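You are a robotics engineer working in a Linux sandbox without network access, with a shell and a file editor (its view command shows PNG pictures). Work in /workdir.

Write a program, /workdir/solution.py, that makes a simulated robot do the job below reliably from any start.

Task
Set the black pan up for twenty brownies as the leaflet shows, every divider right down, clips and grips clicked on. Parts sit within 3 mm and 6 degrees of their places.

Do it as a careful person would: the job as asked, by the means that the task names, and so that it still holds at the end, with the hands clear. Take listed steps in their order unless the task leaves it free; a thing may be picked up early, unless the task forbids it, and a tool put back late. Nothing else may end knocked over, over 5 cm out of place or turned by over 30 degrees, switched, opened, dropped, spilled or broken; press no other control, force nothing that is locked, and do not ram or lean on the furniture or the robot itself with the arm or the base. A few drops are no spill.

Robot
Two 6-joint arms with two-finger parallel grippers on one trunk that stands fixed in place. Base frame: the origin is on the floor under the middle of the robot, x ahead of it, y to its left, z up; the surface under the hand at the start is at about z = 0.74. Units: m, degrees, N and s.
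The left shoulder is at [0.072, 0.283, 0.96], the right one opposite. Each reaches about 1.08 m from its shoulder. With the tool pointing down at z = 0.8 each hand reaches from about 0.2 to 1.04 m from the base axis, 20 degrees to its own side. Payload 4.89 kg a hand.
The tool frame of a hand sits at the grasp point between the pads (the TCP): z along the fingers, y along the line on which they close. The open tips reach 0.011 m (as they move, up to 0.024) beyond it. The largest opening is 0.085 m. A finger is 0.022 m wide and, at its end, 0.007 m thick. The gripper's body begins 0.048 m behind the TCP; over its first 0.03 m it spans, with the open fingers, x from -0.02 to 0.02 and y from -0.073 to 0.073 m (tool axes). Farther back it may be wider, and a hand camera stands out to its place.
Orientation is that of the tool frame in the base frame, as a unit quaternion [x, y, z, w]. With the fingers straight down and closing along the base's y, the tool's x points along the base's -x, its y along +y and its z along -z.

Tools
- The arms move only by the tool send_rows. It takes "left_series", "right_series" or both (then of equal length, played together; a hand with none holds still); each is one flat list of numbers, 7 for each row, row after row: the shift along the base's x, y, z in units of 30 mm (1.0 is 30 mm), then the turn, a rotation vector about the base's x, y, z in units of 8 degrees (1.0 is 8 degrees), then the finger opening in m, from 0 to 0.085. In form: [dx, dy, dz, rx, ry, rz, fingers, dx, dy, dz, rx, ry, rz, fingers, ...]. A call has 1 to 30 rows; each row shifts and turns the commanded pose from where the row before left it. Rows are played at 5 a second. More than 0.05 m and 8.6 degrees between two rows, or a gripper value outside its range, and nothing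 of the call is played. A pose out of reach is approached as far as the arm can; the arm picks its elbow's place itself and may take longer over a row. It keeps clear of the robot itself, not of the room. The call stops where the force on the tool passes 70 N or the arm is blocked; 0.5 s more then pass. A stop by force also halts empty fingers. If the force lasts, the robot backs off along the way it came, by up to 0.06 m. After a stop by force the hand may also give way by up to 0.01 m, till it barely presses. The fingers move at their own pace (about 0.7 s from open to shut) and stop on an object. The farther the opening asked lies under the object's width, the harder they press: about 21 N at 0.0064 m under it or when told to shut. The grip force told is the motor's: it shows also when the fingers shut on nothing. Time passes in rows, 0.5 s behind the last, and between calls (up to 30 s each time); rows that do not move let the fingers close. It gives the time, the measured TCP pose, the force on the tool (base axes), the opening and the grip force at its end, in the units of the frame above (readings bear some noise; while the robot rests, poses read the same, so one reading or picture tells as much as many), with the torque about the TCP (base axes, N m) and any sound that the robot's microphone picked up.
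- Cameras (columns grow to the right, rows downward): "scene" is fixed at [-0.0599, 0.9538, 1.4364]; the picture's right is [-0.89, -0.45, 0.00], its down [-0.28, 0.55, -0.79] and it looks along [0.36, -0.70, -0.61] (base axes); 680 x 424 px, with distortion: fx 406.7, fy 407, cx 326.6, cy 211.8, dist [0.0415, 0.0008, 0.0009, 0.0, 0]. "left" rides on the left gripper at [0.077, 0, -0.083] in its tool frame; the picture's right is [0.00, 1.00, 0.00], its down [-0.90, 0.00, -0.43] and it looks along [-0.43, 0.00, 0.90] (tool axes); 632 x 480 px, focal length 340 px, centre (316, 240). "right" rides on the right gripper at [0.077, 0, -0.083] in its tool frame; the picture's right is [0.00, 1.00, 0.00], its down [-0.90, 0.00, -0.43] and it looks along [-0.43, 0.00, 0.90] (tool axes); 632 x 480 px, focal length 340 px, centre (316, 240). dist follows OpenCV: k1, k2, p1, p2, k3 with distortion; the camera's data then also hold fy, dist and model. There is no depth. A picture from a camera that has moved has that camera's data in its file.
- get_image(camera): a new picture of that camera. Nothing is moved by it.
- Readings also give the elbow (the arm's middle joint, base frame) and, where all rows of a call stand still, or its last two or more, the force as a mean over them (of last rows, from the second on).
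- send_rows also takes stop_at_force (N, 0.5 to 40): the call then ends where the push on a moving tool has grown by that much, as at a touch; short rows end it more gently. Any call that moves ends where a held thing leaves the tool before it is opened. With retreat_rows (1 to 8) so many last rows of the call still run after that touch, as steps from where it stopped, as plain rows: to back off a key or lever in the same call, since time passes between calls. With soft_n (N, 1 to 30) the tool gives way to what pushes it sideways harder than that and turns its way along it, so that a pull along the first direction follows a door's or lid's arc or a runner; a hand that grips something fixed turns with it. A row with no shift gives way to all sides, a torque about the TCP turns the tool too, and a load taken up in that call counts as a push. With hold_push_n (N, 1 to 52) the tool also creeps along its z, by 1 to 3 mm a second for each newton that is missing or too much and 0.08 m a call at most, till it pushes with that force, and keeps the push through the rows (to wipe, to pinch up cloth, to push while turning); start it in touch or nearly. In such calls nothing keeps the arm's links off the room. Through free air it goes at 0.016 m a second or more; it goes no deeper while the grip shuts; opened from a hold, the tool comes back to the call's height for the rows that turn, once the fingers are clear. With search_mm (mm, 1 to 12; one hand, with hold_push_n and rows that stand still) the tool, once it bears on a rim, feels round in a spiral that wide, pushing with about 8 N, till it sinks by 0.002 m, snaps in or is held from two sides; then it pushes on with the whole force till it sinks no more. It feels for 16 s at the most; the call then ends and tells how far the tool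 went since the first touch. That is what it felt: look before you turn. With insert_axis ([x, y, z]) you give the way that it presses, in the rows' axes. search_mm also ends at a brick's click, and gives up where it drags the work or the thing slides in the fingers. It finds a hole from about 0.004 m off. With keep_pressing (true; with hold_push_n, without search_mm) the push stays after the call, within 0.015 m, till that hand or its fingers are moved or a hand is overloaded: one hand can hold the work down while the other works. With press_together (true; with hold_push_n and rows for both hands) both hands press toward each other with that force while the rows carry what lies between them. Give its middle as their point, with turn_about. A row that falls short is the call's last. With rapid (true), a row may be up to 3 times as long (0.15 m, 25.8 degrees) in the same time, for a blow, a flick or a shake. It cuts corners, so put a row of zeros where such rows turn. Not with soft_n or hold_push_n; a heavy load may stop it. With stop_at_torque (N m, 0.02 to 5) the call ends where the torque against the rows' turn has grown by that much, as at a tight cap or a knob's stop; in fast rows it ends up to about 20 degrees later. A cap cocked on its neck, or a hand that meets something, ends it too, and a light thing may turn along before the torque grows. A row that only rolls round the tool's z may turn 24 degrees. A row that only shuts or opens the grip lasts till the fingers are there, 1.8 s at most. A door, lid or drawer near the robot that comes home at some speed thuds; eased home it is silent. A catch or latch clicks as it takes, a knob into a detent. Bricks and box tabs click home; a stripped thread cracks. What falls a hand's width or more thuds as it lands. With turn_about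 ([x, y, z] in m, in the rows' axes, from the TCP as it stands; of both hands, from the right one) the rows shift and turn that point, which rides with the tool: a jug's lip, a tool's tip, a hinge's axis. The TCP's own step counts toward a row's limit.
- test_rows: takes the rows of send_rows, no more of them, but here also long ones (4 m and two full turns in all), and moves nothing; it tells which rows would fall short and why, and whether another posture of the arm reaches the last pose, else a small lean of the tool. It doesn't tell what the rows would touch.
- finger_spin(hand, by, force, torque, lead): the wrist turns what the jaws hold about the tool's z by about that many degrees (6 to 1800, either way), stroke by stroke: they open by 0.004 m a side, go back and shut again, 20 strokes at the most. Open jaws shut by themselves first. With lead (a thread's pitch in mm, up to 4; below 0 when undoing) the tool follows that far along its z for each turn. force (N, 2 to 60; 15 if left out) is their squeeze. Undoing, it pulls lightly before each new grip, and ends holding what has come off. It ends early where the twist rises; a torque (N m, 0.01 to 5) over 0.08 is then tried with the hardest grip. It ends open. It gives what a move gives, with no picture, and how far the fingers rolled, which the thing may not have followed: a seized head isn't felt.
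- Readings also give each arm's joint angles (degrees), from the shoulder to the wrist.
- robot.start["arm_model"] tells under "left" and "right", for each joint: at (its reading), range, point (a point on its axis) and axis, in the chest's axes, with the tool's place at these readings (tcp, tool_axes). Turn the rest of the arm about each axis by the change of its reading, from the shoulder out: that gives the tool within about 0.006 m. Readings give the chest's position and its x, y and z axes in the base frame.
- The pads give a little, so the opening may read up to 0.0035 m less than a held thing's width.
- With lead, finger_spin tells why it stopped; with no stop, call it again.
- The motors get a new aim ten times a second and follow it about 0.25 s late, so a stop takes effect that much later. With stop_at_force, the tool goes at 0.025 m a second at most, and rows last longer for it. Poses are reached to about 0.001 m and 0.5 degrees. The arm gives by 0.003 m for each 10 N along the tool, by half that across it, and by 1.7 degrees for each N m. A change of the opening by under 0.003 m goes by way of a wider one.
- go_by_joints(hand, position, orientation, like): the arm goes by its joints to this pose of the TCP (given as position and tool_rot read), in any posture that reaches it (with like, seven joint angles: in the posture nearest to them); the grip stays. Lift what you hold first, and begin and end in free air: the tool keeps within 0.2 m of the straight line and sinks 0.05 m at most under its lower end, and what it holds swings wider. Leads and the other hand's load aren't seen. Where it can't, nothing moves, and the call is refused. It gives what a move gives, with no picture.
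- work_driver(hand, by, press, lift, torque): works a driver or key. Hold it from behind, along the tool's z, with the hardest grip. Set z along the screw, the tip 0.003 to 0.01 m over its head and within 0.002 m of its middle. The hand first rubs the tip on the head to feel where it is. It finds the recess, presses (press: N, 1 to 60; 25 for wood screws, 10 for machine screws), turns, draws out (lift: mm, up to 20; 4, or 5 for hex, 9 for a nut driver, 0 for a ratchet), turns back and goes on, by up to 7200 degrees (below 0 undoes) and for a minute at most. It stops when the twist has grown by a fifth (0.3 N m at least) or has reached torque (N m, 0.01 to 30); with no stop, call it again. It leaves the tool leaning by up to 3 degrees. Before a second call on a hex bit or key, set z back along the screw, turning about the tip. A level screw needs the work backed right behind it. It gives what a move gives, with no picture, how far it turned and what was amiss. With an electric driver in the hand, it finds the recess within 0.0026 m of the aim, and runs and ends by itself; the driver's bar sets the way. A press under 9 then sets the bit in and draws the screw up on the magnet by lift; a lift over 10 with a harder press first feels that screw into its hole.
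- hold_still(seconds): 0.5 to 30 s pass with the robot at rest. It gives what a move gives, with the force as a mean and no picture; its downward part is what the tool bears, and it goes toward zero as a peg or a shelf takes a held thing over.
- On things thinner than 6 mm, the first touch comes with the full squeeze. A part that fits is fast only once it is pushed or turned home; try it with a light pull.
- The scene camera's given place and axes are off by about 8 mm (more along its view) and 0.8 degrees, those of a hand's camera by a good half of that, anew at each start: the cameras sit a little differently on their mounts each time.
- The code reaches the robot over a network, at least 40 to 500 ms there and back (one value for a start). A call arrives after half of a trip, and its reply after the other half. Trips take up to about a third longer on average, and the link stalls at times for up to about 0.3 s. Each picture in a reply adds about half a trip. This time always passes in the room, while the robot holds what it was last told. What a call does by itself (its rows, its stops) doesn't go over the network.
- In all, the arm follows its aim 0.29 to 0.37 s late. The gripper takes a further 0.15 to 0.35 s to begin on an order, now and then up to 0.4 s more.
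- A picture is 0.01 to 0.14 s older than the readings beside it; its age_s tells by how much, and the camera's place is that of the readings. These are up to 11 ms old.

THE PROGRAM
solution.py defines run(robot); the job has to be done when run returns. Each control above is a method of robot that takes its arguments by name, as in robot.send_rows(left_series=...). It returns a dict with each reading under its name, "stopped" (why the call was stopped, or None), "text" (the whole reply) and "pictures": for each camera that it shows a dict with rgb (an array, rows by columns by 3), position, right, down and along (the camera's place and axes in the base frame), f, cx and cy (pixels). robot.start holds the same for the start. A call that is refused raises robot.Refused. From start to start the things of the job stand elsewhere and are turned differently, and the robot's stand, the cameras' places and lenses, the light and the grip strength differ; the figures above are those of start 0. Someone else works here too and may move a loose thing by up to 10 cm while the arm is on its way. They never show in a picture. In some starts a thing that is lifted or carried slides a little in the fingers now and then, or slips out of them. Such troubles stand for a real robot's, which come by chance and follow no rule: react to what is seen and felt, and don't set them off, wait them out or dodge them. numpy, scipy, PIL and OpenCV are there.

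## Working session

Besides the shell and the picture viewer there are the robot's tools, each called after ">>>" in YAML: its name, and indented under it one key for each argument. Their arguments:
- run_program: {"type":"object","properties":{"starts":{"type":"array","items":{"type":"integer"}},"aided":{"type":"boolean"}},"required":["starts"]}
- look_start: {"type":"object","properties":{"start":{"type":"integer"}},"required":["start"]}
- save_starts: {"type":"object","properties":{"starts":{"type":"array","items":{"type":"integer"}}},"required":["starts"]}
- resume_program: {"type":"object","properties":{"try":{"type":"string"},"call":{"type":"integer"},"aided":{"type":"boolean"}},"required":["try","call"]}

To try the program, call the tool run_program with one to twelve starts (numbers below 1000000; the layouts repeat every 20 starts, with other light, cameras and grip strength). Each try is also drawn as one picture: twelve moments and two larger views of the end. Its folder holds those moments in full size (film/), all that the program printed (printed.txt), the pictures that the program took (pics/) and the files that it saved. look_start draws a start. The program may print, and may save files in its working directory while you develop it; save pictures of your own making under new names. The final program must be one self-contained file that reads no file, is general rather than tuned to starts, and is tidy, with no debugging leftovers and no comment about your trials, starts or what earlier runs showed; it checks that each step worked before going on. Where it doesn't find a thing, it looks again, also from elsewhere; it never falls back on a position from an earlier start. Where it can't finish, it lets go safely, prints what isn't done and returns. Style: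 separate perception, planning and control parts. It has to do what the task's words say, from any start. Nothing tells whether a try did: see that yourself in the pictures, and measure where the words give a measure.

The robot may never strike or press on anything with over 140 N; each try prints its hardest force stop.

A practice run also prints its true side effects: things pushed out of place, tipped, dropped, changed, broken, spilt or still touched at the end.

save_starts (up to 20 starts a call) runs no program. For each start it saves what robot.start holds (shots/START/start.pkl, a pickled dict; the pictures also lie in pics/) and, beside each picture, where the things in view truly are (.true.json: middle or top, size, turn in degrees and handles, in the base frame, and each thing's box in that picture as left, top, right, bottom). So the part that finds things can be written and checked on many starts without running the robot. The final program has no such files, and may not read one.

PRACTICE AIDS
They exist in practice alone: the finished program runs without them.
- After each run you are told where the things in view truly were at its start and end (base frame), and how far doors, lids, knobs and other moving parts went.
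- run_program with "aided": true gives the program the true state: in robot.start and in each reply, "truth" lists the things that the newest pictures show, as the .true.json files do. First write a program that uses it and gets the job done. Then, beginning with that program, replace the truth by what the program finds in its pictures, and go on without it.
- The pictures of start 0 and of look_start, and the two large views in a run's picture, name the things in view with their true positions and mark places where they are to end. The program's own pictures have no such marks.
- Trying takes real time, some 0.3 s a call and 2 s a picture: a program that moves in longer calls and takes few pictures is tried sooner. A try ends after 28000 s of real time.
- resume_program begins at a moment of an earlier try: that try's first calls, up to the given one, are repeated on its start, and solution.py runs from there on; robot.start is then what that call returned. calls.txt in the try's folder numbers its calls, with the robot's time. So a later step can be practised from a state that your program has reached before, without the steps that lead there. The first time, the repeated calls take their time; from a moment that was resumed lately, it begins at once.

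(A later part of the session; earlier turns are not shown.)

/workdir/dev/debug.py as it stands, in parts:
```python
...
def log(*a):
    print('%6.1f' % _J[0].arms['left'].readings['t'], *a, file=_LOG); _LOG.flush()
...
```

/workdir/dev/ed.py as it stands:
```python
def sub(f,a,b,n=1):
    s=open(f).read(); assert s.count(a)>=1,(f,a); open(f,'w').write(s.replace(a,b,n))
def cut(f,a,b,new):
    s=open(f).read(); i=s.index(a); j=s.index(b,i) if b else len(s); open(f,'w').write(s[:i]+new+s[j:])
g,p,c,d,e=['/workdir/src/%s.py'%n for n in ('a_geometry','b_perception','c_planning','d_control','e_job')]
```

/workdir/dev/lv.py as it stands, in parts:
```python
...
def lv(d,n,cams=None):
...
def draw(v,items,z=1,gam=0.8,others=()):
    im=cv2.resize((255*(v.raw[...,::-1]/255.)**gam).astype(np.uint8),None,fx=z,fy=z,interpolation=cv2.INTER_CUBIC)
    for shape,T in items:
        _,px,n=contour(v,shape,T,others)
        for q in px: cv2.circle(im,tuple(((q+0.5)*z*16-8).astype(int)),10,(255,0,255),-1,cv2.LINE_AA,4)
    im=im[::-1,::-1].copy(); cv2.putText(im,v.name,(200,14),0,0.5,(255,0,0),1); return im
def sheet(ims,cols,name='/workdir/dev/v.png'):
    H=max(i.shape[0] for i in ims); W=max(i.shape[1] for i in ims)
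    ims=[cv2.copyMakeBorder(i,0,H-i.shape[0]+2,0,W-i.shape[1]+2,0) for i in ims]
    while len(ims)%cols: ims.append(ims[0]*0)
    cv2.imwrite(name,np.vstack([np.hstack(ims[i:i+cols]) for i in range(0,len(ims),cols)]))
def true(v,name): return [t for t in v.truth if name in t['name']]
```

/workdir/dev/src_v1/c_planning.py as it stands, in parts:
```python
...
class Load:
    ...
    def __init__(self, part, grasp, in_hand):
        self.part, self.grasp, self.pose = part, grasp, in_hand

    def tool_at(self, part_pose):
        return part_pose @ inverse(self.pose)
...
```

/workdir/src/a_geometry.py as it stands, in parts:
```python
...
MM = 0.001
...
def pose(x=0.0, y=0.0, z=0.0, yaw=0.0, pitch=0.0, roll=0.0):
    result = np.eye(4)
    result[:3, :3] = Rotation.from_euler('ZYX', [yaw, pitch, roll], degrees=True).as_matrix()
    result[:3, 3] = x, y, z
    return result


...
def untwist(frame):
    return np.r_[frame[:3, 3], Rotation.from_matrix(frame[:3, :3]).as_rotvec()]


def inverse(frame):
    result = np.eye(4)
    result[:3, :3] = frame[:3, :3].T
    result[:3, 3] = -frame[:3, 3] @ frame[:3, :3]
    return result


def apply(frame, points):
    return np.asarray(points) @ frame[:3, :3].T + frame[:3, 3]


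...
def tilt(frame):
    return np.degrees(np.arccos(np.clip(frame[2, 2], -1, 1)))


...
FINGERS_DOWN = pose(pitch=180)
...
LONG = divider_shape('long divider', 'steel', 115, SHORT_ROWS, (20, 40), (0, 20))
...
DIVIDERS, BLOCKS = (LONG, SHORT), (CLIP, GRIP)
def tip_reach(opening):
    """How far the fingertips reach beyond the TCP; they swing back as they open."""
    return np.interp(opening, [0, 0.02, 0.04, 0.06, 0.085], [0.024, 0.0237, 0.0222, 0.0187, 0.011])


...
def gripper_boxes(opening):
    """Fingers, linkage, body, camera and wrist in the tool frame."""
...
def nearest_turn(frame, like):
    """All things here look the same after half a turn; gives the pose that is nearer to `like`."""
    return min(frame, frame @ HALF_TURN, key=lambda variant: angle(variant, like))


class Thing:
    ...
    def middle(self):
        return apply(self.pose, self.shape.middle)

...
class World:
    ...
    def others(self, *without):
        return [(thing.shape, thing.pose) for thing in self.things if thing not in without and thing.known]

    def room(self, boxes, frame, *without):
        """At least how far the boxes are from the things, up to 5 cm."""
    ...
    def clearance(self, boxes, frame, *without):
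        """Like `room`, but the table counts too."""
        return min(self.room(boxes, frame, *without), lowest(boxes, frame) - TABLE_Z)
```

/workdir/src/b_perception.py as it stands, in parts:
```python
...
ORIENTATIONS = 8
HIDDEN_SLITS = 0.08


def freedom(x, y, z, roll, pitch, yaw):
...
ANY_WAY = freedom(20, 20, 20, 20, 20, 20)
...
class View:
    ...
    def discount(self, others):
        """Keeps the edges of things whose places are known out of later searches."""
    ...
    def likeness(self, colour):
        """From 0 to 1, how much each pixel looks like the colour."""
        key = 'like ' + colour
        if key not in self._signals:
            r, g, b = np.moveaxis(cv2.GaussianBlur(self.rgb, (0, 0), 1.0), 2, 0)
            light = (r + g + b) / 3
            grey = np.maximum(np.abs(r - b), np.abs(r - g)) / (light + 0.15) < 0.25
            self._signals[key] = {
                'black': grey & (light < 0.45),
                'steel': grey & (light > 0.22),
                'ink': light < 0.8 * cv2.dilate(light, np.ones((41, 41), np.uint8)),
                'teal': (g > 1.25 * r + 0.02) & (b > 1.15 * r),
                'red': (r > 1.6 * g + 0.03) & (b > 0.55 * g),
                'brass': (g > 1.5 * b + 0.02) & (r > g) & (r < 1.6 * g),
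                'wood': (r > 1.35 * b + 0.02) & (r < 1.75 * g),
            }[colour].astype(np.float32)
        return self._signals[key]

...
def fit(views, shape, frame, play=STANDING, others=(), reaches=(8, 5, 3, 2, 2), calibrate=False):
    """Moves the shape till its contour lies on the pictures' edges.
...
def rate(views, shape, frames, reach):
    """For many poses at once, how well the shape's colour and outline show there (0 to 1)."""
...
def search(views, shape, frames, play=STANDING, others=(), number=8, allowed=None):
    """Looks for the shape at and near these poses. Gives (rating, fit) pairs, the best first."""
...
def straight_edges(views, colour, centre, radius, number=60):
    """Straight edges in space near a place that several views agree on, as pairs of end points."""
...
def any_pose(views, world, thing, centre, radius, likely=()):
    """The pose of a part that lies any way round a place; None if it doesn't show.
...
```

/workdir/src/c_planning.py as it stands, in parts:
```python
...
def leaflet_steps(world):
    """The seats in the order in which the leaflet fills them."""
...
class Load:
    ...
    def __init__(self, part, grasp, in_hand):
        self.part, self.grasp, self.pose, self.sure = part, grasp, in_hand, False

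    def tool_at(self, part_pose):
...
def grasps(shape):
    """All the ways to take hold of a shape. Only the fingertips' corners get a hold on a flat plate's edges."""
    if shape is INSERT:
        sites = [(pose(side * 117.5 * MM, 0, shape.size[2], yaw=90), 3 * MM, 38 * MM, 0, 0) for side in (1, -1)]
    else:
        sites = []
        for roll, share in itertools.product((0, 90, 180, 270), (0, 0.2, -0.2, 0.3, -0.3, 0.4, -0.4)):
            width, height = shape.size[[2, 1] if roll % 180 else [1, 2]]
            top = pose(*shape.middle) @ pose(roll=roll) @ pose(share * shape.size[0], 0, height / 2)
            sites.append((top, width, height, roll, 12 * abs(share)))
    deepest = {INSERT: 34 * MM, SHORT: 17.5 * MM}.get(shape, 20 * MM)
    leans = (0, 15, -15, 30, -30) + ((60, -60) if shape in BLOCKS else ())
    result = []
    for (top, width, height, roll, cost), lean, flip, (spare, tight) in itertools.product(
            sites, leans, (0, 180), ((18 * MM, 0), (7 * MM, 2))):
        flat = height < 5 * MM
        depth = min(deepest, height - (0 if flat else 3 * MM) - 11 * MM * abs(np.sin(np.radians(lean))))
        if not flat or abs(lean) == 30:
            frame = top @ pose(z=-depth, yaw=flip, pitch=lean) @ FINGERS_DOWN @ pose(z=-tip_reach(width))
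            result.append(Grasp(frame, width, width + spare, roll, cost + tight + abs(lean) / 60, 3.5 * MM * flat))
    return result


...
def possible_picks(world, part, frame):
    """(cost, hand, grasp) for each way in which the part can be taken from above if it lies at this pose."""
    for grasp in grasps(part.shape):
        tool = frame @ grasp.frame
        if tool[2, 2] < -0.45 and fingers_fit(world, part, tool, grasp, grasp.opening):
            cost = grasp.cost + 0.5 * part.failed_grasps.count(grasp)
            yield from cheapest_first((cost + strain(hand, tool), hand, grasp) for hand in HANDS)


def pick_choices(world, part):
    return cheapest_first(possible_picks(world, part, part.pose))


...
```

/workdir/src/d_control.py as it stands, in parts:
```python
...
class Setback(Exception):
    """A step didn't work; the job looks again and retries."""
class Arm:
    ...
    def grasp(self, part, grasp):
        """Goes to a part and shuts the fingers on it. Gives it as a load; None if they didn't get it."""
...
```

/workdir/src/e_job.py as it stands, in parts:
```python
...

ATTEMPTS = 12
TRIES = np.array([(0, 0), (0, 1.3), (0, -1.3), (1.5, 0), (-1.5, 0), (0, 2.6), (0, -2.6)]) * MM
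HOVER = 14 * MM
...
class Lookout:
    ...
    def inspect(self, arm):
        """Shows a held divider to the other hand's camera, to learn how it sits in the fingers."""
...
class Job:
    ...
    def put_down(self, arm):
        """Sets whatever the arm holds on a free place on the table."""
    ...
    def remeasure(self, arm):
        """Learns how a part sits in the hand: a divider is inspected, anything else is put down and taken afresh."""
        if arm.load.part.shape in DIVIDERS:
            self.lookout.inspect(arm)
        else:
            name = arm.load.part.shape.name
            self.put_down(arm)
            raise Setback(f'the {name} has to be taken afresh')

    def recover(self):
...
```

```bash
cd /workdir && n=$(grep -n "== fill rim clip" runs/037_start50/log.txt | head -1 | cut -d: -f1); tail -n +$n runs/037_start50/log.txt | grep -v "correct pan\|correct insert" | cut -c1-180 | grep -v "pic.*\(right\|left\)$" | head -50; grep "spot long" runs/037_start50/log.txt | grep -o "pics.*index" | uniq; grep -B8 -A3 "SETBACK in lose the handle" runs/037_start5[02]/log.txt | cut -c1-200
```

```text
1840.8 == fill rim clip [ 0.  96.2 51. ]
1840.8   choices 69 69 0.3s
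1848.5  pick left rim clip [354.3 266.1 748. ] roll 0 at [-0.   0.  26.7] open 27 att [ 0.   0.  -3.8 73.5]
1853.3   correct rim clip True 1.00/78 [-0.2 -0.1 -0.   0.  -0.  -0. ] err [ 0.3 -0.2  0. ] yaw -0.4 tilt 0.0/0
1859.9     settle 1.5s [ 0.6 -0.2  0.2  0.   0.  -0. ]
1862.8     feel 5 True [ 0.2  1.  -3.9  0.2 -0.  -0. ] [-1.2, 0.5, -0.2] [0.02, 0.0, -0.02]
1862.8   held False 0.0272 0.1 None [-1.2, 0.5, -0.2]
1862.8   lose rim clip 1.00/78 err [ 0.3 -0.2  0. ] yaw -0.4 tilt 0.0/0
1862.8 SETBACK in lose the rim clip is not where it was
1865.9  find rim clip
1898.3   spot rim clip True 0.99/539 0.98/542 err [ 0.7 -0.2  0. ] yaw -0.4 tilt 0.0/0 6s pics [154, 155, 156, 157, 158, 159] index 10 (0.12, True) [354.7 265.8 748. ]
1911.6 == fill rim clip [ 0.  96.2 51. ]
1911.6   choices 69 69 0.3s
1911.6  pick left rim clip [354.7 265.8 748. ] roll 0 at [ 0.  -0.  26.7] open 27 att [   0.     0.    -3.9 -106.5]
1918.8   correct rim clip True 1.00/78 [ 0.1  0.4 -0.  -0.   0.  -0. ] err [0.4 0.  0. ] yaw -0.4 tilt 0.0/0
1928.4     settle 4.7s [ 0.1  0.3 -0.3  0.5 -0.2  0.2]
1931.3     feel 5 True [-0.7  0.1 -5.9 -0.2  0.3 -0.4] [-0.6, 0.7, 0.6] [0.0, 0.0, 0.03]
1931.3   held False 0.0272 0.0 None [-0.6, 0.7, 0.6]
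1931.3   lose rim clip 1.00/78 err [0.4 0.  0. ] yaw -0.4 tilt 0.0/0
1931.3 SETBACK in lose the rim clip is not where it was
1934.4  find rim clip
1957.7   spot rim clip True 0.99/418 0.99/421 err [0.6 0.1 0. ] yaw -0.3 tilt 0.0/0 5s pics [162, 163, 164, 165, 166] index 10 (0.12, True) [354.6 266.1 748. ]
1968.9 == fill rim clip [ 0.  96.2 51. ]
1968.9   choices 69 69 0.3s
1968.9  pick left rim clip [354.6 266.1 748. ] roll 0 at [-0.   0.  26.7] open 27 att [ 0.   0.  -3.8 73.6]
1974.6   correct rim clip True 1.00/78 [-0.5  0.2 -0.   0.  -0.   0. ] err [ 0.3 -0.3  0. ] yaw -0.2 tilt 0.0/0
1981.3     settle 1.6s [ 0.1  0.6  0.  -0.2  0.1  0.1]
1984.0     feel 5 True [ 0.1 -0.7 -7.   0.   0.   0.3] [-3.1, 0.7, 3.7] [-0.02, -0.21, 0.01]
1984.0   held False 0.0271 0.0 None [-3.1, 0.7, 3.7]
1984.0   lose rim clip 1.00/78 err [ 0.3 -0.3  0. ] yaw -0.2 tilt 0.0/0
1984.0 SETBACK in lose the rim clip is not where it was
1987.2  find rim clip
2017.3   spot rim clip True 0.98/446 0.97/420 err [ 0.6 -0.2  0. ] yaw -0.3 tilt 0.0/0 6s pics [169, 170, 171, 172, 173] index 10 (0.12, True) [354.6 265.8 748. ]
2029.5 == fill rim clip [ 0.  96.2 51. ]
2029.5   choices 69 69 0.3s
2029.5  pick left rim clip [354.6 265.8 748. ] roll 0 at [-6.1  0.  28.7] open 27 att [ 14.1  -5.2 -16.3  86. ]
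2035.3   correct rim clip True 1.00/78 [-0.   0.3 -0.   0.  -0.  -0.3] err [ 0.3 -0.1  0. ] yaw -0.6 tilt 0.0/0
2044.9     settle 4.8s [-0.6 -0.1  0.6 -0.   0.2 -0.4]
2047.8     feel 5 False [-0.1 -0.2 -0.3  0.1  0.2  0.1] [-0.7, 0.0, -0.5] [0.0, 0.0, -0.01]
2049.6   held True 0.0201 28.9 [ 0.1  0.   0.3  0.  -0.2  0. ] [-1.1, 0.2, 0.2]
2049.6   confirm rim clip 0.73/48 err [-0.5 -0.3  0. ] yaw 0.3 tilt 0.0/0
2052.7     feel 15 False [0.  0.  0.1 0.  0.  0. ] [0.5, 0.4, -0.2] [0.0, -0.02, 0.01]
2059.1   confirm pan 0.88/26 err [ 0.1 -0.4  2.3] yaw -0.4 tilt 0.0/0
2061.8     settle 2.7s [-0.6  0.   0.5  0.2  0.1  0.1]
2065.3     feel 9 True [-2.2 -0.1 -7.9 -0.   0.   0. ] [-0.4, -0.1, 0.9] [0.0, 0.0, 0.01]
2065.3   click_on True [ 0.1 -0.1  0.2  0.   0.  -0. ] snap
2073.5   confirm rim clip 0.87/78 err [ 0.   0.1 -0. ] yaw -0.4 tilt 0.0/0
2073.5 == fill rim clip [  0.  -96.2  51. ]
2073.5   choices 126 126 0.5s
2073.5  pick left rim clip [309.7 162.  748. ] roll 0 at [ 0.  -0.  26.7] open 38 att [  0.   -0.  -24.    7.3]
pics [35, 36, 37, 38, 39, 40] index
pics [41, 42] index
pics [43, 44, 45, 46, 47] index
pics [41, 42, 48, 49, 50] index
pics [51, 52, 53, 54, 55] index
pics [56, 57, 58, 59, 60] index
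pics [61, 62] index
pics [63, 64, 65, 66, 67] index
pics [69, 70, 71, 72] index
pics [73, 74] index
pics [73, 74, 75, 76, 77] index
pics [78, 79, 80, 81, 82, 83] index
runs/037_start50/log.txt-2241.2   choices 236 236 0.4s
runs/037_start50/log.txt-2246.6  pick right handle grip [369.8 -58.5 749. ] roll 0 at [-0.   0.  26.5] open 40 att [ 0.   0.  33.1 19.8]
runs/037_start50/log.txt-2252.8    pic 196 right
runs/037_start50/log.txt-2252.8   correct handle grip True 1.00/106 [ 0.   0.5  0.  -0.  -0.  -0.1] err [0.4 0.8 0. ] yaw -0.2 tilt 0.0/0
runs/037_start50/log.txt-2261.4     settle 4.8s [-0.8  0.5 -0.  -0.1  0.2 -0.1]
runs/037_start50/log.txt-2264.3     feel 5 False [ 0.1  0.2  0.2 -0.2 -0.4 -0.1] [-0.1, 0.3, 0.9] [-0.01, 0.03, 0.01]
runs/037_start50/log.txt-2266.3   held False 0.0002 22.6 None [0.6, 0.4, 0.4]
runs/037_start50/log.txt-2266.3   lose handle grip 1.00/106 err [-27.6  93.8   0. ] yaw -0.2 tilt 0.0/0
runs/037_start50/log.txt:2266.3 SETBACK in lose the handle grip is not where it was
runs/037_start50/log.txt-2270.0  find handle grip
runs/037_start50/log.txt-2275.4    pic 197 right
runs/037_start50/log.txt-2280.4    pic 198 right
--
runs/037_start52/log.txt-1272.9   choices 294 294 0.4s
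runs/037_start52/log.txt-1278.7  pick right handle grip [361.3 -88.6 749. ] roll 0 at [-0.   0.  26.5] open 40 att [ 0.   0.  30.3 50.4]
runs/037_start52/log.txt-1284.4    pic 114 right
runs/037_start52/log.txt-1284.4   correct handle grip True 1.00/106 [ 0.   0.3  0.  -0.  -0.   0.1] err [0.  0.5 0. ] yaw -0.2 tilt 0.0/0
runs/037_start52/log.txt-1289.4     settle 1.6s [-0.6 -0.2 -0.1 -0.1 -0.1  0. ]
runs/037_start52/log.txt-1292.3     feel 5 False [ 0.3 -0.8  0.2 -0.1 -0.1  0. ] [0.2, 0.5, -0.3] [-0.02, 0.0, 0.0]
runs/037_start52/log.txt-1294.2   held False 0.0 17.9 None [0.3, 0.0, 0.5]
runs/037_start52/log.txt-1294.2   lose handle grip 1.00/106 err [ 56.  -70.5   0. ] yaw -12.2 tilt 0.0/0
runs/037_start52/log.txt:1294.2 SETBACK in lose the handle grip is not where it was
runs/037_start52/log.txt-1297.9  find handle grip
runs/037_start52/log.txt-1304.1    pic 115 right
runs/037_start52/log.txt-1308.7    pic 116 right
```

```bash
cd /workdir && cat > dev/t20.py <<'E'
exec(open('/workdir/dev/lv.py').read())
R='037_start50'
vs=[lv(R,n) for n in (35,36,37,38,39,40)]
v=lv(R,84); T=v.world.things[3].pose; print(T, true(vs[0],'long'))
sheet([draw(x,[]) for x in vs],3)
E
python3 dev/t20.py
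```

```text
[[ 0.06  1.   -0.02  0.62]
 [-0.99  0.07  0.15 -0.05]
 [ 0.15  0.01  0.99  0.76]
 [ 0.    0.    0.    1.  ]] [{'name': 'long divider', 'centre': [0.543, 0.206, 0.77], 'size': [0.23, 0.002, 0.04], 'yaw': -91.0, 'tilt': 0, 'foot_top_z': [0.75, 0.79]}, {'name': 'long divider', 'centre': [0.497, 0.207, 0.77], 'size': [0.23, 0.002, 0.04], 'yaw': -92.0, 'tilt': 0, 'foot_top_z': [0.75, 0.79]}, {'name': 'long divider', 'centre': [0.621, -0.048, 0.776], 'size': [0.23, 0.002, 0.04], 'yaw': -86.0, 'tilt': 8, 'foot_top_z': [0.74, 0.813]}]
```

View /workdir/dev/v.png

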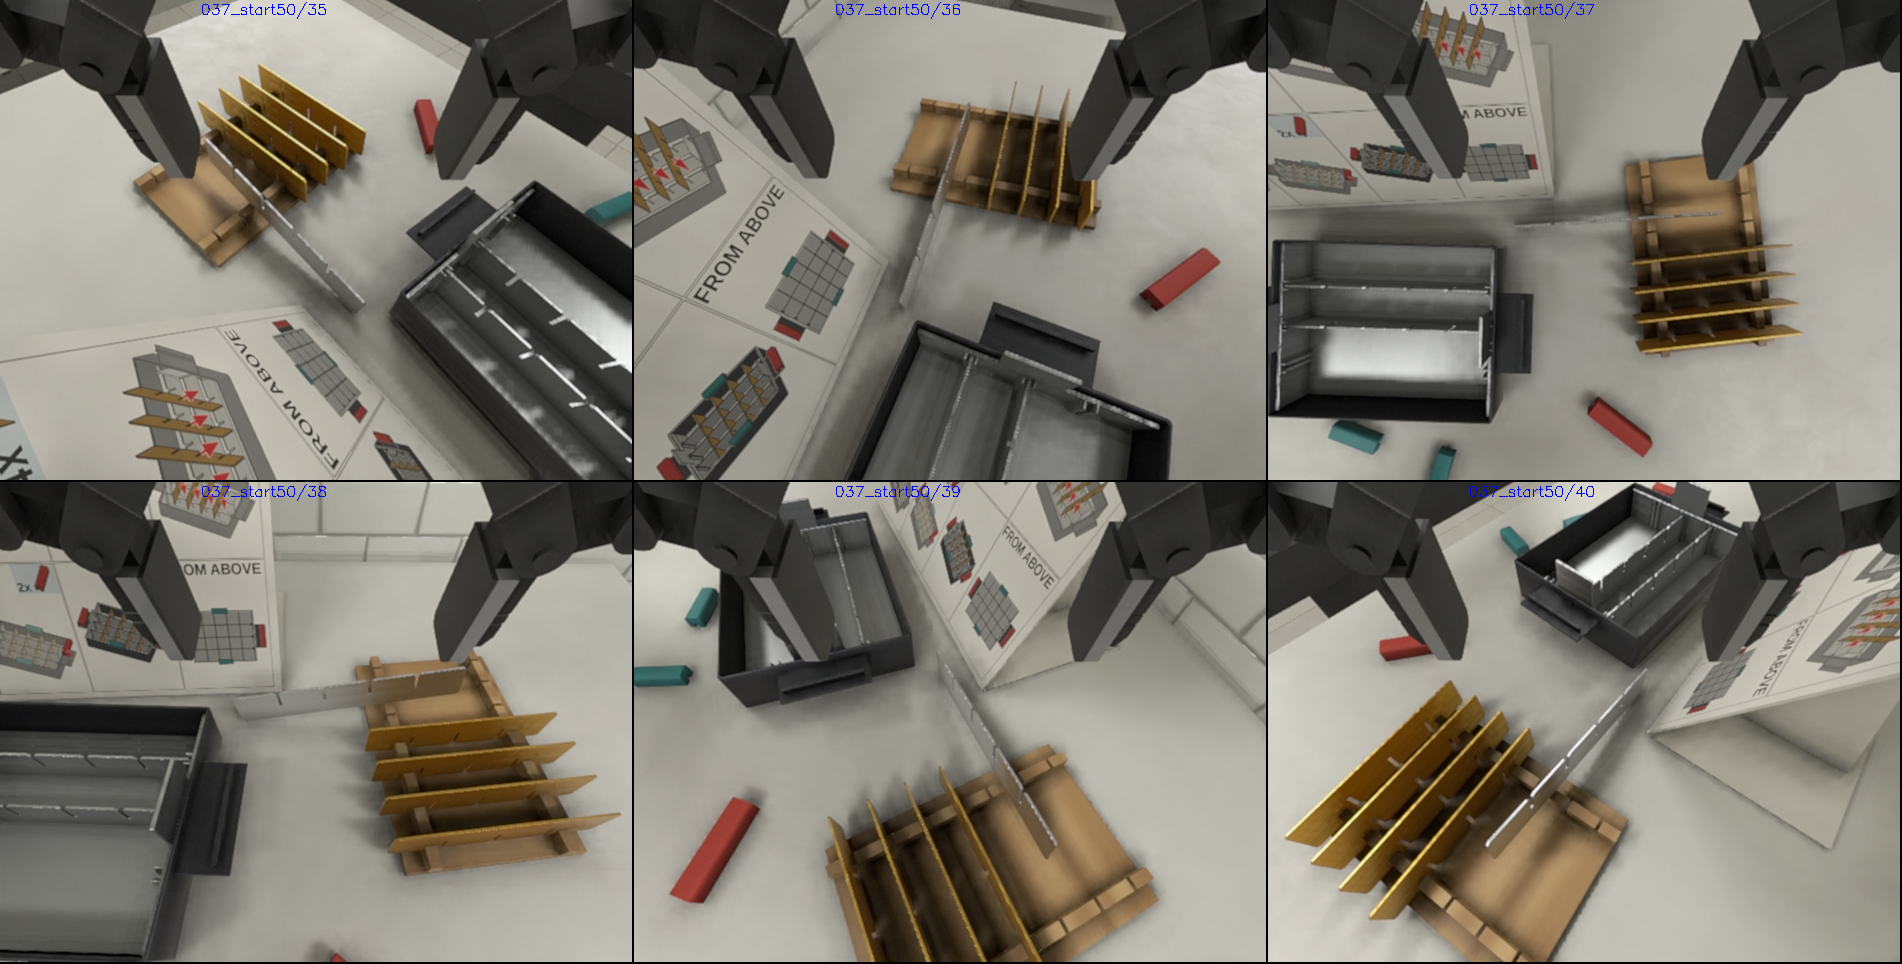

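```bash
cd /workdir && cat > dev/t20.py <<'E'
exec(open('/workdir/dev/lv.py').read())
R='037_start50'
T=lv(R,84).world.things[3].pose
for ns in ((35,36,37,38,39,40),(43,44,45,46,47),(51,52,53,54,55),(56,57,58,59,60)):
    vs=[lv(R,n) for n in ns]; w=vs[-1].world; th=w.things[3]; c=np.r_[th.middle[:2],0.765]
    oth=w.others(th)
    for v in vs: v.discount(oth)
    E=straight_edges(vs,'steel',c,0.12+0.0575)
    loc=[apply(inverse(T),np.array(e))*1000 for e in E]
    good=[(i,l.round().tolist()) for i,l in enumerate(loc) if np.abs(l[:,1]).max()<12 and np.abs(l[:,0]).max()<130 and abs(l[0,0]-l[1,0])>15]
    print('edges',len(E),good[:8])
    fr=np.concatenate([f(vs,LONG,c,0.12) for f in (fallen_poses,standing_poses)])
    sc=rate(vs,LONG,fr,6)
    pts=np.array([[-.115,0,0],[.115,0,0],[.115,0,.04],[-.115,0,.04]]); P=apply(T,pts)
    Q=np.einsum('nij,kj->nki',fr[:,:3,:3],pts)+fr[:,None,:3,3]
    err=np.linalg.norm(Q[:,:,None]-P[None,None],axis=3).min(2).max(1)
    o=np.argsort(-sc); rank=np.empty(len(o),int); rank[o]=np.arange(len(o))
    near=np.flatnonzero(err<0.025); near=near[np.argsort(rank[near])][:5]
    print(len(fr),'true rating',rate(vs,LONG,T[None],6),rate(vs,LONG,T[None],2),'top',sc[o[:3]],'near',[(int(rank[i]),round(err[i]*1000),round(float(sc[i]),2),round(w.clearance(LONG.boxes,fr[i],th)*1000)) for i in near],'min err',err.min())
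    r=fit(vs,LONG,T,ANY_WAY,oth,reaches=(4,3,2,2)); print(' fit',r.support,r.count,w.clearance(LONG.boxes,r.pose,th))
    def rests(frame): return -0.008<w.clearance(LONG.boxes,frame,th)<0.009
    for ra,f in search(vs,LONG,fr,ANY_WAY,oth,10,rests)[:5]:
        print('   %.2f %.2f'%(ra,f.support),(apply(inverse(T),apply(f.pose,LONG.middle))-LONG.middle)*1000,np.degrees(untwist(inverse(T)@nearest_turn(f.pose,T))[3:]),round(w.clearance(LONG.boxes,f.pose,th)*1000))
E
python3 dev/t20.py
```

```text
edges 60 [(3, [[113.0, 0.0, -4.0], [60.0, -0.0, -2.0]]), (4, [[49.0, 1.0, -0.0], [115.0, 0.0, -4.0]]), (5, [[28.0, -3.0, 39.0], [48.0, -2.0, 42.0]]), (6, [[118.0, -1.0, 2.0], [52.0, 0.0, -7.0]]), (7, [[49.0, 1.0, 36.0], [26.0, 2.0, 40.0]]), (8, [[-89.0, 2.0, 2.0], [9.0, -1.0, -6.0]]), (9, [[7.0, 0.0, -6.0], [-71.0, -1.0, -0.0]]), (10, [[47.0, 1.0, 0.0], [123.0, -0.0, -5.0]])]
30641 true rating [0.6] [0.48] top [0.8 0.8 0.8] near [(583, 23, 0.65, -21), (675, 18, 0.64, -9), (895, 24, 0.63, -4), (941, 9, 0.63, -7), (967, 17, 0.62, -1)] min err 0.0032801968964969036
 fit 0.9282907662082515 1018 -0.00024324827367094848
   0.51 0.50 [-139.05   11.03    5.47] [-164.23    9.56   15.17] -4
   0.51 0.49 [-98.49   8.42  -0.66] [-164.49    7.99   12.76] 0
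   0.51 0.48 [-131.66   10.58    6.1 ] [-164.83    9.28   12.93] 1
   0.47 0.51 [-93.47   4.56   2.26] [ 5.24  5.05 -4.16] -1
   0.51 0.47 [-90.75   9.45   2.87] [-164.87    4.72    5.91] -2
edges 60 [(1, [[61.0, 0.0, -2.0], [113.0, -0.0, -4.0]]), (2, [[71.0, -1.0, 39.0], [98.0, -2.0, 41.0]]), (3, [[113.0, 2.0, -4.0], [61.0, 0.0, -2.0]]), (4, [[48.0, 1.0, 0.0], [118.0, 1.0, 2.0]]), (5, [[5.0, -0.0, -6.0], [-93.0, -1.0, -3.0]]), (6, [[67.0, -2.0, 40.0], [115.0, -2.0, 38.0]]), (7, [[92.0, -1.0, 42.0], [114.0, -2.0, 39.0]]), (8, [[113.0, -1.0, -4.0], [71.0, -1.0, -3.0]])]
30448 true rating [0.63] [0.49] top [0.78 0.78 0.78] near [(144, 24, 0.69, -7), (149, 5, 0.69, 3), (289, 7, 0.66, -6), (302, 6, 0.66, -3), (317, 14, 0.66, -5)] min err 0.0029822435390216076
 fit 0.9369266055045872 872 0.00017929132101701661
   0.50 0.66 [-67.62   0.39  -1.72] [-1.67  0.19 -0.06] -12
   0.49 0.51 [-95.     5.16   5.32] [  -5.88 -175.6    -2.96] 0
   0.48 0.51 [-136.55   10.79    5.22] [-165.16    7.73    9.42] -1
   0.47 0.51 [-103.28   17.58   11.8 ] [-142.13    6.46    3.82] -1
   0.48 0.50 [-91.66   5.52   6.15] [-175.04    6.48    6.54] 1
edges 60 [(2, [[117.0, 2.0, -4.0], [53.0, -1.0, -1.0]]), (3, [[59.0, 0.0, -2.0], [112.0, -0.0, -4.0]]), (4, [[71.0, -1.0, 39.0], [114.0, -1.0, 39.0]]), (5, [[73.0, -2.0, 39.0], [113.0, -2.0, 39.0]]), (6, [[70.0, -2.0, 39.0], [112.0, -2.0, 39.0]]), (8, [[123.0, -1.0, 1.0], [53.0, -0.0, -7.0]]), (10, [[68.0, -2.0, 39.0], [114.0, -2.0, 39.0]]), (11, [[101.0, 1.0, 34.0], [71.0, 2.0, 39.0]])]
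31768 true rating [0.7] [0.55] top [0.78 0.76 0.76] near [(136, 21, 0.69, -12), (144, 11, 0.69, -7), (233, 14, 0.67, -3), (287, 12, 0.66, -10), (319, 16, 0.66, -1)] min err 0.003290822479213895
 fit 0.9209245742092458 822 -0.00017436398904746575
   0.48 0.60 [-68.58   0.98  -1.03] [178.83  -1.04  -1.7 ] -9
   0.46 0.51 [-67.13   3.74   3.23] [ 0.28  3.67 -3.47] -3
   0.48 0.45 [-97.11   8.34   9.82] [-0.17  7.02 -5.75] 8
   0.47 0.46 [-92.77   6.29   7.17] [-0.79  5.26 -4.34] 3
   0.48 0.44 [-92.83   8.3   -0.04] [-0.41  0.89 -5.94] -12
edges 60 [(0, [[67.0, 2.0, 33.0], [34.0, 0.0, 45.0]]), (2, [[66.0, 1.0, 40.0], [31.0, 2.0, 39.0]]), (4, [[65.0, 2.0, 40.0], [25.0, 0.0, 34.0]]), (5, [[102.0, 0.0, 34.0], [71.0, 1.0, 39.0]]), (6, [[118.0, 2.0, -5.0], [54.0, -0.0, -1.0]]), (7, [[115.0, 0.0, -4.0], [55.0, -1.0, -1.0]]), (8, [[69.0, 2.0, -3.0], [114.0, 1.0, -4.0]]), (9, [[52.0, 1.0, -1.0], [109.0, -0.0, -3.0]])]
31832 true rating [0.63] [0.53] top [0.79 0.79 0.79] near [(147, 23, 0.7, -4), (217, 5, 0.69, -1), (304, 20, 0.67, -4), (366, 13, 0.66, -3), (397, 12, 0.66, -2)] min err 0.0028695413271859612
 fit 0.9162735849056604 848 -9.13512012697959e-05
   0.50 0.47 [-95.72   9.76   3.19] [-161.98    4.55    5.72] -2
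   0.51 0.45 [-95.18  12.26   4.08] [-6.71  4.55 -7.3 ] -2
   0.51 0.43 [-95.77  10.61   8.38] [  -9.96 -174.06    4.81] 5
   0.52 0.42 [-95.79  10.48   7.96] [-3.6   5.65 -6.59] 4
   0.48 0.45 [-95.39   9.01   4.37] [-165.06    4.25    6.25] 0
```

```bash
cd /workdir && cat dev/off.py; grep -h "spot long.*True)" runs/*/log.txt | wc -l;  grep -h "spot insert.*True)" runs/*/log.txt | wc -l; grep -h "spot short.*True)" runs/*/log.txt | wc -l; grep -H "spot long.*True)" runs/*/log.txt | cut -c1-110 | grep -v 037_start50
```

```text
import pickle,glob,time,sys
for f in ('a_geometry','b_perception'): exec(open('/workdir/src/%s.py'%f).read())
np.set_printoptions(precision=2,suppress=True,linewidth=200)
def lastpose(L,h):
    T=pose(*L[h+'_position']); T[:3,:3]=Rotation.from_quat(L[h+'_tool_rot']).as_matrix(); return T
class Run:
    def __init__(s,d):
        s.d=d; s.cams={h:Camera() for h in HANDS}
        s.get('surveyL'); s.get('surveyR')
    def files(s,pat): return sorted(glob.glob(s.d+'/*_'+pat+'.pkl'))
    def load(s,f):
        p=pickle.load(open(f,'rb')); h=p['hand']; o=HANDS[1-HANDS.index(h)]; L=p['last']
        v=View(s.cams[h],p,L[h+'_position'],L[h+'_opening'],(lastpose(L,o),gripper_boxes(L[o+'_opening'])))
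        v.truth=p['truth']; v.name=f.split('start')[-1][:-4]; v.L=L; v.raw=p['rgb']; v.hand=h; return v
    def get(s,pat): return [s.load(f) for f in s.files(pat)]
def true(v,name): return [t for t in v.truth if name in t['name']]
def tpose(t): return pose(t['centre'][0],t['centre'][1],t['foot_top_z'][0],t['yaw']+(90 if 'grip' in t['name'] and t['size'][0]<0.05 else 0))
def err(T,t):
    G=tpose(t); return np.r_[(T[:3,3]-G[:3,3])*1000,wrap(heading(T)-heading(G),180)]
def draw(v,items,z=1,gam=0.8,others=()):
    im=cv2.resize((255*(v.raw[...,::-1]/255.)**gam).astype(np.uint8),None,fx=z,fy=z,interpolation=cv2.INTER_CUBIC)
    for shape,T in items:
        _,px,n=contour(v,shape,T,others)
        for q in px: cv2.circle(im,tuple(((q+0.5)*z*16-8).astype(int)),10,(255,0,255),-1,cv2.LINE_AA,4)
    im=im[::-1,::-1].copy(); cv2.putText(im,v.name,(200,14),0,0.5,(255,0,0),1); return im
def sheet(ims,cols,name='/workdir/dev/v.png'):
    H=max(i.shape[0] for i in ims); W=max(i.shape[1] for i in ims)
    ims=[cv2.copyMakeBorder(i,0,H-i.shape[0]+2,0,W-i.shape[1]+2,0) for i in ims]
    while len(ims)%cols: ims.append(ims[0]*0)
    cv2.imwrite(name,np.vstack([np.hstack(ims[i:i+cols]) for i in range(0,len(ims),cols)]))
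RUNS=sorted(glob.glob('/workdir/runs/01[12]_start*'),key=lambda s:int(s.split('start')[1]))
def calibrated(d):
    r=Run(d); M,r.pan=pickle.load(open('/workdir/dev/cal.pkl','rb'))[d]
    for h in HANDS: r.cams[h].mount=M[h]
    return r
def rep(F): return ' '.join('%.2f/%.2f'%(a,f.support) for a,f in F[:4])
49
70
42
runs/016_start4/log.txt: 502.7   spot long divider True 0.97/1376 0.97/1376 err [ 0.5 -0.   0.3] yaw 0.3 tilt 
runs/021_start2/log.txt: 330.9   spot long divider True 0.95/836 0.89/834 err [ 0.5 -0.4  0.3] yaw -0.5 tilt 7
runs/021_start3/log.txt: 709.5   spot long divider True 0.94/1027 0.93/1027 err [0.3 0.1 0.4] yaw 0.3 tilt 9.9
runs/021_start6/log.txt: 555.8   spot long divider True 0.92/1007 0.88/1008 err [ 0.3 -0.4  0.1] yaw -0.5 tilt
runs/021_start7/log.txt: 294.3   spot long divider True 0.80/963 0.80/968 err [  1.3 -15.6   3.2] yaw 0.1 tilt
runs/021_start9/log.txt: 533.9   spot long divider True 0.79/1055 0.76/1048 err [ 0.8 -1.3 -1. ] yaw 0.2 tilt 
runs/022_start3/log.txt: 207.1   spot long divider True 0.96/1391 0.96/1393 err [ 0.6  0.6 -0.1] yaw 0.2 tilt 
runs/022_start3/log.txt: 258.6   spot long divider True 0.97/458 0.96/458 err [0.4 0.5 0.4] yaw 0.2 tilt 91.3/
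runs/022_start3/log.txt: 287.6   spot long divider True 0.95/451 0.81/443 err [0.4 0.5 0. ] yaw 0.1 tilt 89.6/
runs/022_start3/log.txt: 319.3   spot long divider True 0.93/545 0.92/468 err [-0.3  0.1 -0.3] yaw 0.1 tilt 91
runs/023_start3/log.txt: 225.5   spot long divider True 0.97/1185 0.97/1185 err [-0.1 -0.3 -0.1] yaw -0.6 tilt
runs/023_start3/log.txt: 272.9   spot long divider True 0.98/458 0.98/458 err [-0.6 -0.1  0.2] yaw 0.2 tilt 89
runs/023_start3/log.txt: 300.3   spot long divider True 0.95/459 0.95/459 err [-0.1  0.1 -1.1] yaw 0.2 tilt 89
runs/023_start3/log.txt: 328.8   spot long divider True 0.96/449 0.96/449 err [-0.6 -0.5 -0.6] yaw 0.1 tilt 89
runs/023_start3/log.txt: 360.1   spot long divider True 0.99/82 0.95/460 err [-0.1  0.3 -1.1] yaw -0.5 tilt 89
runs/023_start3/log.txt: 390.2   spot long divider True 0.93/503 0.92/504 err [ 0.4  0.7 -1.7] yaw 0.1 tilt 89
runs/023_start3/log.txt: 415.9   spot long divider True 0.91/460 0.90/460 err [ 0.  -0.1 -0.9] yaw -0.1 tilt 8
runs/027_start1/log.txt: 448.4   spot long divider False 0.59/894 0.56/719 err [-11.   42.1  63.4] yaw 1.8 til
runs/027_start1/log.txt: 448.4   spot long divider False 0.59/894 0.56/719 err [-11.   42.1  63.4] yaw 1.8 til
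runs/027_start1/log.txt: 491.8   spot long divider False 1.00/193 1.00/162 err [-11.   42.1  63.4] yaw 1.8 til
runs/027_start1/log.txt: 518.6   spot long divider False 1.00/289 1.00/256 err [-11.   42.1  63.4] yaw 1.8 til
runs/027_start1/log.txt: 571.5   spot long divider True 0.88/954 0.82/934 err [ 0.4  0.2 -0.1] yaw 0.5 tilt 7.
runs/027_start2/log.txt: 300.5   spot long divider True 0.93/812 0.93/811 err [ 0.3 -0.2  0.6] yaw -0.5 tilt 7
runs/027_start7/log.txt: 319.4   spot long divider True 0.80/948 0.79/947 err [  1.1 -11.2   2.3] yaw -0.0 til
runs/027_start9/log.txt: 309.9   spot long divider True 0.85/998 0.81/980 err [0.3 0.5 1.3] yaw -0.0 tilt 8.3/
runs/037_start51/log.txt: 343.8   spot long divider False 0.57/872 0.56/829 err [ -7.8  26.8 100.3] yaw 0.7 ti
runs/037_start51/log.txt: 343.8   spot long divider False 0.57/872 0.56/848 err [ -7.8  26.8 100.3] yaw 0.7 ti
runs/037_start51/log.txt: 377.2   spot long divider True 1.00/143 0.99/118 err [123.6 -20.    6.3] yaw -1.4 ti
runs/037_start51/log.txt: 406.0   spot long divider False 0.55/827 0.50/784 err [123.6 -20.    6.3] yaw -1.4 t
runs/037_start51/log.txt: 406.0   spot long divider True 0.78/515 0.78/503 err [ -0.9 -20.4   2.6] yaw -0.1 ti
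runs/037_start52/log.txt: 387.5   spot long divider True 0.91/563 0.90/564 err [ 0.9  2.6 -3.5] yaw -0.4 tilt 
runs/037_start53/log.txt: 346.8   spot long divider True 0.98/1241 0.98/1242 err [-0.1  0.9  0.3] yaw 0.1 tilt
```

```bash
cd /workdir && cat > dev/reg.py <<'E'
# replays saved searches for fallen parts:  reg.py name [patch.py]
import os; os.environ['OMP_NUM_THREADS']=os.environ['OPENBLAS_NUM_THREADS']='1'
exec(open('/workdir/dev/lv.py').read())
import re,multiprocessing as mp
cv2.setNumThreads(1)
if len(sys.argv)>2: exec(open(sys.argv[2]).read())
cases=[]
for f in sorted(glob.glob('/workdir/runs/*/log.txt')):
    for l in open(f):
        m=re.search(r'spot (%s[a-z ]*) (True|False).*pics (\[.*?\]) index (\d+) \(0.12, True\)'%sys.argv[1],l)
        if m: cases.append((f.split('/')[-2],m[1],eval(m[3]),int(m[4])))
def one(c):
    R,name,ns,i=c
    try: vs=[lv(R,n) for n in ns]
    except Exception as e: return None
    if not vs or not vs[-1].truth: return None
    w=vs[-1].world; th=w.things[i]; th.lost=True; ctr=np.r_[th.middle[:2],0.765]
    if w.leaflet.pose is None: w.leaflet.lost=True
    known=[t.middle for t in w.things if t is not th and t.shape is th.shape and t.known]
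    T=[t for v in vs for t in v.truth or [] if name in t['name'] and all(np.linalg.norm(k-t['centre'])>0.008 for k in known)]
    t0=time.time(); fr=any_pose(vs,w,th,ctr,0.12,[s.pose for s in leaflet_steps(w) if s.shape is th.shape and s.base.known]); dt=time.time()-t0
    if not T: return '%s %d notruth %s'%(R,ns[0],fr is not None)
    t=T[-1]; d=np.linalg.norm((t['centre']-ctr)[:2])*1000
    if fr is None: return '%s %d NONE dist %.0f tilt %s %.0fs'%(R,ns[0],d,t['tilt'],dt)
    e=np.linalg.norm(apply(fr,th.shape.middle)-t['centre'])*1000
    return '%s %d %s err %.1f dist %.0f tilt %.0f/%s %.0fs'%(R,ns[0],'ok' if e<4 and abs(tilt(fr)-t['tilt'])<8 else 'BAD',e,d,tilt(fr),t['tilt'],dt)
with mp.Pool(2) as p: out=[r for r in p.map(one,cases,1) if r]
print(len(out),'cases',sum(' ok ' in r for r in out),'ok')
for r in out:
    if ' ok ' not in r: print(r)
E
time python3 dev/reg.py long
```

```text
33 cases 21 ok
021_start7 28 BAD err 15.9 dist 34 tilt 10/10 10s
027_start1 44 NONE dist 44 tilt 7 8s
027_start7 28 BAD err 11.8 dist 32 tilt 10/10 9s
037_start50 35 NONE dist 40 tilt 8 9s
037_start50 43 NONE dist 21 tilt 8 8s
037_start50 51 NONE dist 13 tilt 8 7s
037_start50 56 NONE dist 13 tilt 8 7s
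037_start50 63 BAD err 453.9 dist 404 tilt 2/8 8s
037_start50 69 NONE dist 454 tilt 8 6s
037_start51 36 NONE dist 28 tilt 9 9s
037_start51 44 NONE dist 204 tilt 9 8s
037_start52 35 BAD err 4.5 dist 1 tilt 2/1 11s
real	2m6.614s
user	4m3.125s
sys	0m2.009s
```

```bash
cd /workdir && python3 - <<'E'
exec(open('/workdir/dev/ed.py').read())
sub(p,"""            grey = np.maximum(np.abs(r - b), np.abs(r - g)) / (light + 0.15) < 0.25
""","""            grey = np.maximum(np.abs(r - b), np.abs(r - g)) / (light + 0.15) < 0.25
            wood = (r > 1.35 * b + 0.02) & (r < 1.75 * g)
""")
sub(p,"""                'steel': grey & (light > 0.22),
""","""                'steel': np.maximum(grey, MIRRORED * wood) * (light > 0.22),
""")
sub(p,"""                'wood': (r > 1.35 * b + 0.02) & (r < 1.75 * g),
""","""                'wood': wood,
""")
sub(p,"HIDDEN_SLITS = 0.08\n","HIDDEN_SLITS = 0.08\nMIRRORED = 0.9\n")
E
time python3 dev/reg.py long
```

```text
33 cases 29 ok
037_start50 63 BAD err 453.9 dist 404 tilt 2/8 8s
037_start50 69 NONE dist 454 tilt 8 6s
037_start51 44 NONE dist 204 tilt 9 7s
037_start52 35 BAD err 4.5 dist 1 tilt 2/1 10s
real	2m7.821s
user	4m7.857s
sys	0m1.592s
```

```bash
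cd /workdir && echo "MIRRORED=0" > dev/p0.py && time python3 dev/reg.py insert && time python3 dev/reg.py insert dev/p0.py
```

```text
36 cases 20 ok
021_start9 24 NONE dist 151 tilt 15 7s
030_start30 16 NONE dist 49 tilt 151 8s
030_start30 26 NONE dist 848 tilt 151 3s
030_start30 30 NONE dist 848 tilt 151 2s
030_start30 38 NONE dist 943 tilt 151 6s
030_start30 42 NONE dist 943 tilt 151 6s
030_start30 51 NONE dist 943 tilt 151 7s
030_start30 60 NONE dist 746 tilt 151 3s
030_start30 69 NONE dist 859 tilt 151 5s
030_start30 73 NONE dist 859 tilt 151 5s
030_start30 82 NONE dist 865 tilt 151 3s
030_start30 85 NONE dist 865 tilt 151 4s
030_start30 94 NONE dist 850 tilt 151 5s
030_start30 98 NONE dist 850 tilt 151 4s
030_start30 107 NONE dist 719 tilt 151 5s
030_start30 116 NONE dist 775 tilt 151 3s
36 cases 20 ok
021_start9 24 NONE dist 151 tilt 15 8s
030_start30 16 NONE dist 49 tilt 151 9s
030_start30 26 NONE dist 848 tilt 151 4s
030_start30 30 NONE dist 848 tilt 151 3s
030_start30 38 NONE dist 943 tilt 151 7s
030_start30 42 NONE dist 943 tilt 151 7s
030_start30 51 NONE dist 943 tilt 151 7s
030_start30 60 NONE dist 746 tilt 151 4s
030_start30 69 NONE dist 859 tilt 151 5s
030_start30 73 NONE dist 859 tilt 151 5s
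030_start30 82 NONE dist 865 tilt 151 3s
030_start30 85 NONE dist 865 tilt 151 4s
030_start30 94 NONE dist 850 tilt 151 5s
030_start30 98 NONE dist 850 tilt 151 4s
030_start30 107 NONE dist 719 tilt 151 5s
030_start30 116 NONE dist 775 tilt 151 3s
real	2m26.005s
user	4m46.379s
sys	0m1.723s

real	2m35.571s
user	5m5.250s
sys	0m1.931s
```

```bash
cd /workdir && python3 - <<'E'
exec(open('/workdir/dev/ed.py').read())
sub(c,"""        if not flat or abs(lean) == 30:
            frame = top @ pose(z=-depth, yaw=flip, pitch=lean) @ FINGERS_DOWN @ pose(z=-tip_reach(width))
            result.append(""","""        frame = top @ pose(z=-depth, yaw=flip, pitch=lean) @ FINGERS_DOWN @ pose(z=-tip_reach(width))
        corner = apply(frame, [-np.sign(lean) * 11 * MM, 0, tip_reach(width)])
        if not flat or abs(lean) == 30 and np.abs(shape.slits[..., 0] - corner[0]).min() > 3 * MM:
            result.append(""")
sub(c,'''    """All the ways to take hold of a shape. Only the fingertips' corners get a hold on a flat plate's edges."""
''','''    """All the ways to take hold of a shape.

    Only the fingertips' corners get a hold on a flat plate's edges, and only away from its notches.
    """
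''')
sub(c,"""            cost = grasp.cost + 0.5 * part.failed_grasps.count(grasp)
""","""            cramped = max(0, 1 - world.room(gripper_boxes(grasp.opening), tool, part) / (4 * MM))
            cost = grasp.cost + 3 * cramped + 0.5 * part.failed_grasps.count(grasp)
""")
sub(c,"""        self.part, self.grasp, self.pose, self.sure = part, grasp, in_hand, False
""","""        self.part, self.grasp, self.pose = part, grasp, in_hand
        self.sure, self.inspections = False, 0
""")
sub(e,"""        \"\"\"Learns how a part sits in the hand: a divider is inspected, anything else is put down and taken afresh.\"\"\"
        if arm.load.part.shape in DIVIDERS:
            self.lookout.inspect(arm)
        else:
            name = arm.load.part.shape.name
            self.put_down(arm)
            raise Setback(f'the {name} has to be taken afresh')
""","""        \"\"\"Learns how a part sits in the hand: a well held divider is inspected, anything else is taken afresh.\"\"\"
        load = arm.load
        if load.part.shape in DIVIDERS and load.grasp.fit_for_work and load.inspections < MOST_INSPECTIONS:
            load.inspections += 1
            self.lookout.inspect(arm)
        else:
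            self.put_down(arm)
            raise Setback(f'the {load.part.shape.name} has to be taken afresh')
""")
sub(e,"ATTEMPTS = 12\n","ATTEMPTS, MOST_INSPECTIONS = 12, 3\n")
E
cat > dev/t21.py <<'E'
exec(open('/workdir/dev/lv.py').read())
for s in DIVIDERS: print(s.name, sorted({round(g.frame[0,3]*1000,1) for g in grasps(s) if g.grope}))
for R in sorted(glob.glob('/workdir/runs/03[067]_*')):
    R=R.split('/')[-1]; w=lv(R,13).world; out=[]
    if w.things[3].pose is None: w=lv(R,15).world
    for th in [w.things[i] for i in (2,3,4,7,8,10,11,12,13)]:
        ch=[x for x in pick_choices(w,th) if x[2].fit_for_work]
        c,h,g=ch[0]; out.append('%s:%.0f/%.0f/%.0f r%.0f'%(th.shape.name[:2],g.frame[0,3]*1000,g.opening*1000-g.width*1000,np.degrees(np.arcsin(g.frame[0,2])),w.room(gripper_boxes(g.opening),th.pose@g.frame,th)*1000))
    print(R,' '.join(out))
E
python3 dev/t21.py
```

```text
long divider [np.float64(-103.1), np.float64(-80.9), np.float64(-80.1), np.float64(-57.9), np.float64(-57.1), np.float64(-34.9), np.float64(-11.1), np.float64(11.1), np.float64(34.9), np.float64(57.1), np.float64(57.9), np.float64(80.1), np.float64(80.9), np.float64(103.1)]
short divider [np.float64(-84.7), np.float64(-66.3), np.float64(-62.5), np.float64(-25.7), np.float64(-11.1), np.float64(11.1), np.float64(25.7), np.float64(62.5), np.float64(66.3), np.float64(84.7)]
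030_start22 in:118/18/-0 r50 lo:-0/18/0 r8 lo:-0/18/0 r8 sh:-0/18/0 r8 sh:-0/18/0 r8 ri:0/18/-0 r10 ha:0/18/-0 r34 ri:0/18/-0 r7 ha:12/18/-30 r11
030_start30 in:118/18/0 r50 lo:-0/18/0 r8 lo:-0/18/0 r8 sh:-0/18/0 r8 sh:-0/18/0 r8 ri:-0/7/0 r1 ha:0/18/-0 r5 ri:0/18/-0 r34 ha:-0/18/0 r38
030_start31 in:118/18/-0 r50 lo:-0/18/0 r8 lo:-0/18/0 r8 sh:-0/18/0 r8 sh:-0/18/0 r8 ri:0/18/-0 r25 ha:-0/18/0 r12 ri:-0/18/0 r14 ha:-6/18/15 r16
030_start32 in:118/18/-0 r50 lo:0/18/-0 r8 lo:0/18/-0 r8 sh:0/18/-0 r8 sh:0/18/-0 r8 ri:0/18/-0 r4 ha:-0/18/0 r43 ri:-0/18/0 r35 ha:0/18/-0 r50
030_start33 in:118/18/-0 r50 lo:-0/18/0 r8 lo:-0/18/0 r8 sh:-0/18/0 r8 sh:-0/18/0 r8 ri:-0/18/0 r21 ha:0/18/-0 r13 ri:0/18/-0 r35 ha:-0/18/0 r50
030_start34 in:-118/18/0 r50 lo:-0/18/0 r8 lo:-0/18/0 r8 sh:-0/18/0 r8 sh:-0/18/0 r8 ri:0/18/-0 r36 ha:-0/18/0 r35 ri:0/18/-0 r12 ha:0/18/-0 r4
036_start22 in:118/18/-0 r50 lo:-0/18/0 r8 lo:-0/18/0 r8 sh:-0/18/0 r8 sh:-0/18/0 r8 ri:-0/18/0 r10 ha:0/18/-0 r34 ri:0/18/-0 r7 ha:12/18/-30 r11
036_start28 in:118/18/-0 r50 lo:-0/18/0 r8 lo:-0/18/0 r8 sh:-0/18/0 r8 sh:-0/18/0 r8 ri:12/18/-30 r30 ha:0/18/-0 r20 ri:0/18/-0 r34 ha:-6/18/15 r50
036_start34 in:-118/18/0 r50 lo:-0/18/0 r8 lo:-0/18/0 r8 sh:-0/18/0 r8 sh:-0/18/0 r8 ri:-0/18/0 r36 ha:-0/18/0 r35 ri:0/18/-0 r12 ha:0/18/-0 r4
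036_start39 in:118/18/-0 r50 lo:0/18/-0 r8 lo:0/18/-0 r8 sh:0/18/-0 r8 sh:0/18/-0 r8 ri:-6/18/15 r46 ha:-0/18/0 r46 ri:0/18/-0 r22 ha:-6/18/15 r35
037_start50 in:118/18/0 r50 lo:-0/18/0 r8 lo:-0/18/0 r8 sh:-0/18/0 r8 sh:-0/18/0 r8 ri:-0/7/0 r1 ha:-0/18/0 r5 ri:0/18/-0 r34 ha:-0/18/0 r38
037_start51 in:118/18/-0 r50 lo:-0/18/0 r8 lo:-0/18/0 r8 sh:-0/18/0 r8 sh:-0/18/0 r8 ri:-0/18/0 r13 ha:-0/18/0 r12 ri:-0/18/0 r25 ha:-6/18/15 r16
037_start52 in:118/18/-0 r50 lo:0/18/-0 r8 lo:0/18/-0 r8 sh:0/18/-0 r8 sh:0/18/-0 r8 ri:0/18/-0 r4 ha:-0/18/0 r43 ri:0/18/-0 r35 ha:0/18/-0 r50
037_start53 in:118/18/-0 r50 lo:-0/18/0 r8 lo:-0/18/0 r8 sh:-0/18/0 r8 sh:-0/18/0 r8 ri:-0/18/0 r21 ha:0/18/-0 r13 ri:0/18/-0 r35 ha:-0/18/0 r50
```

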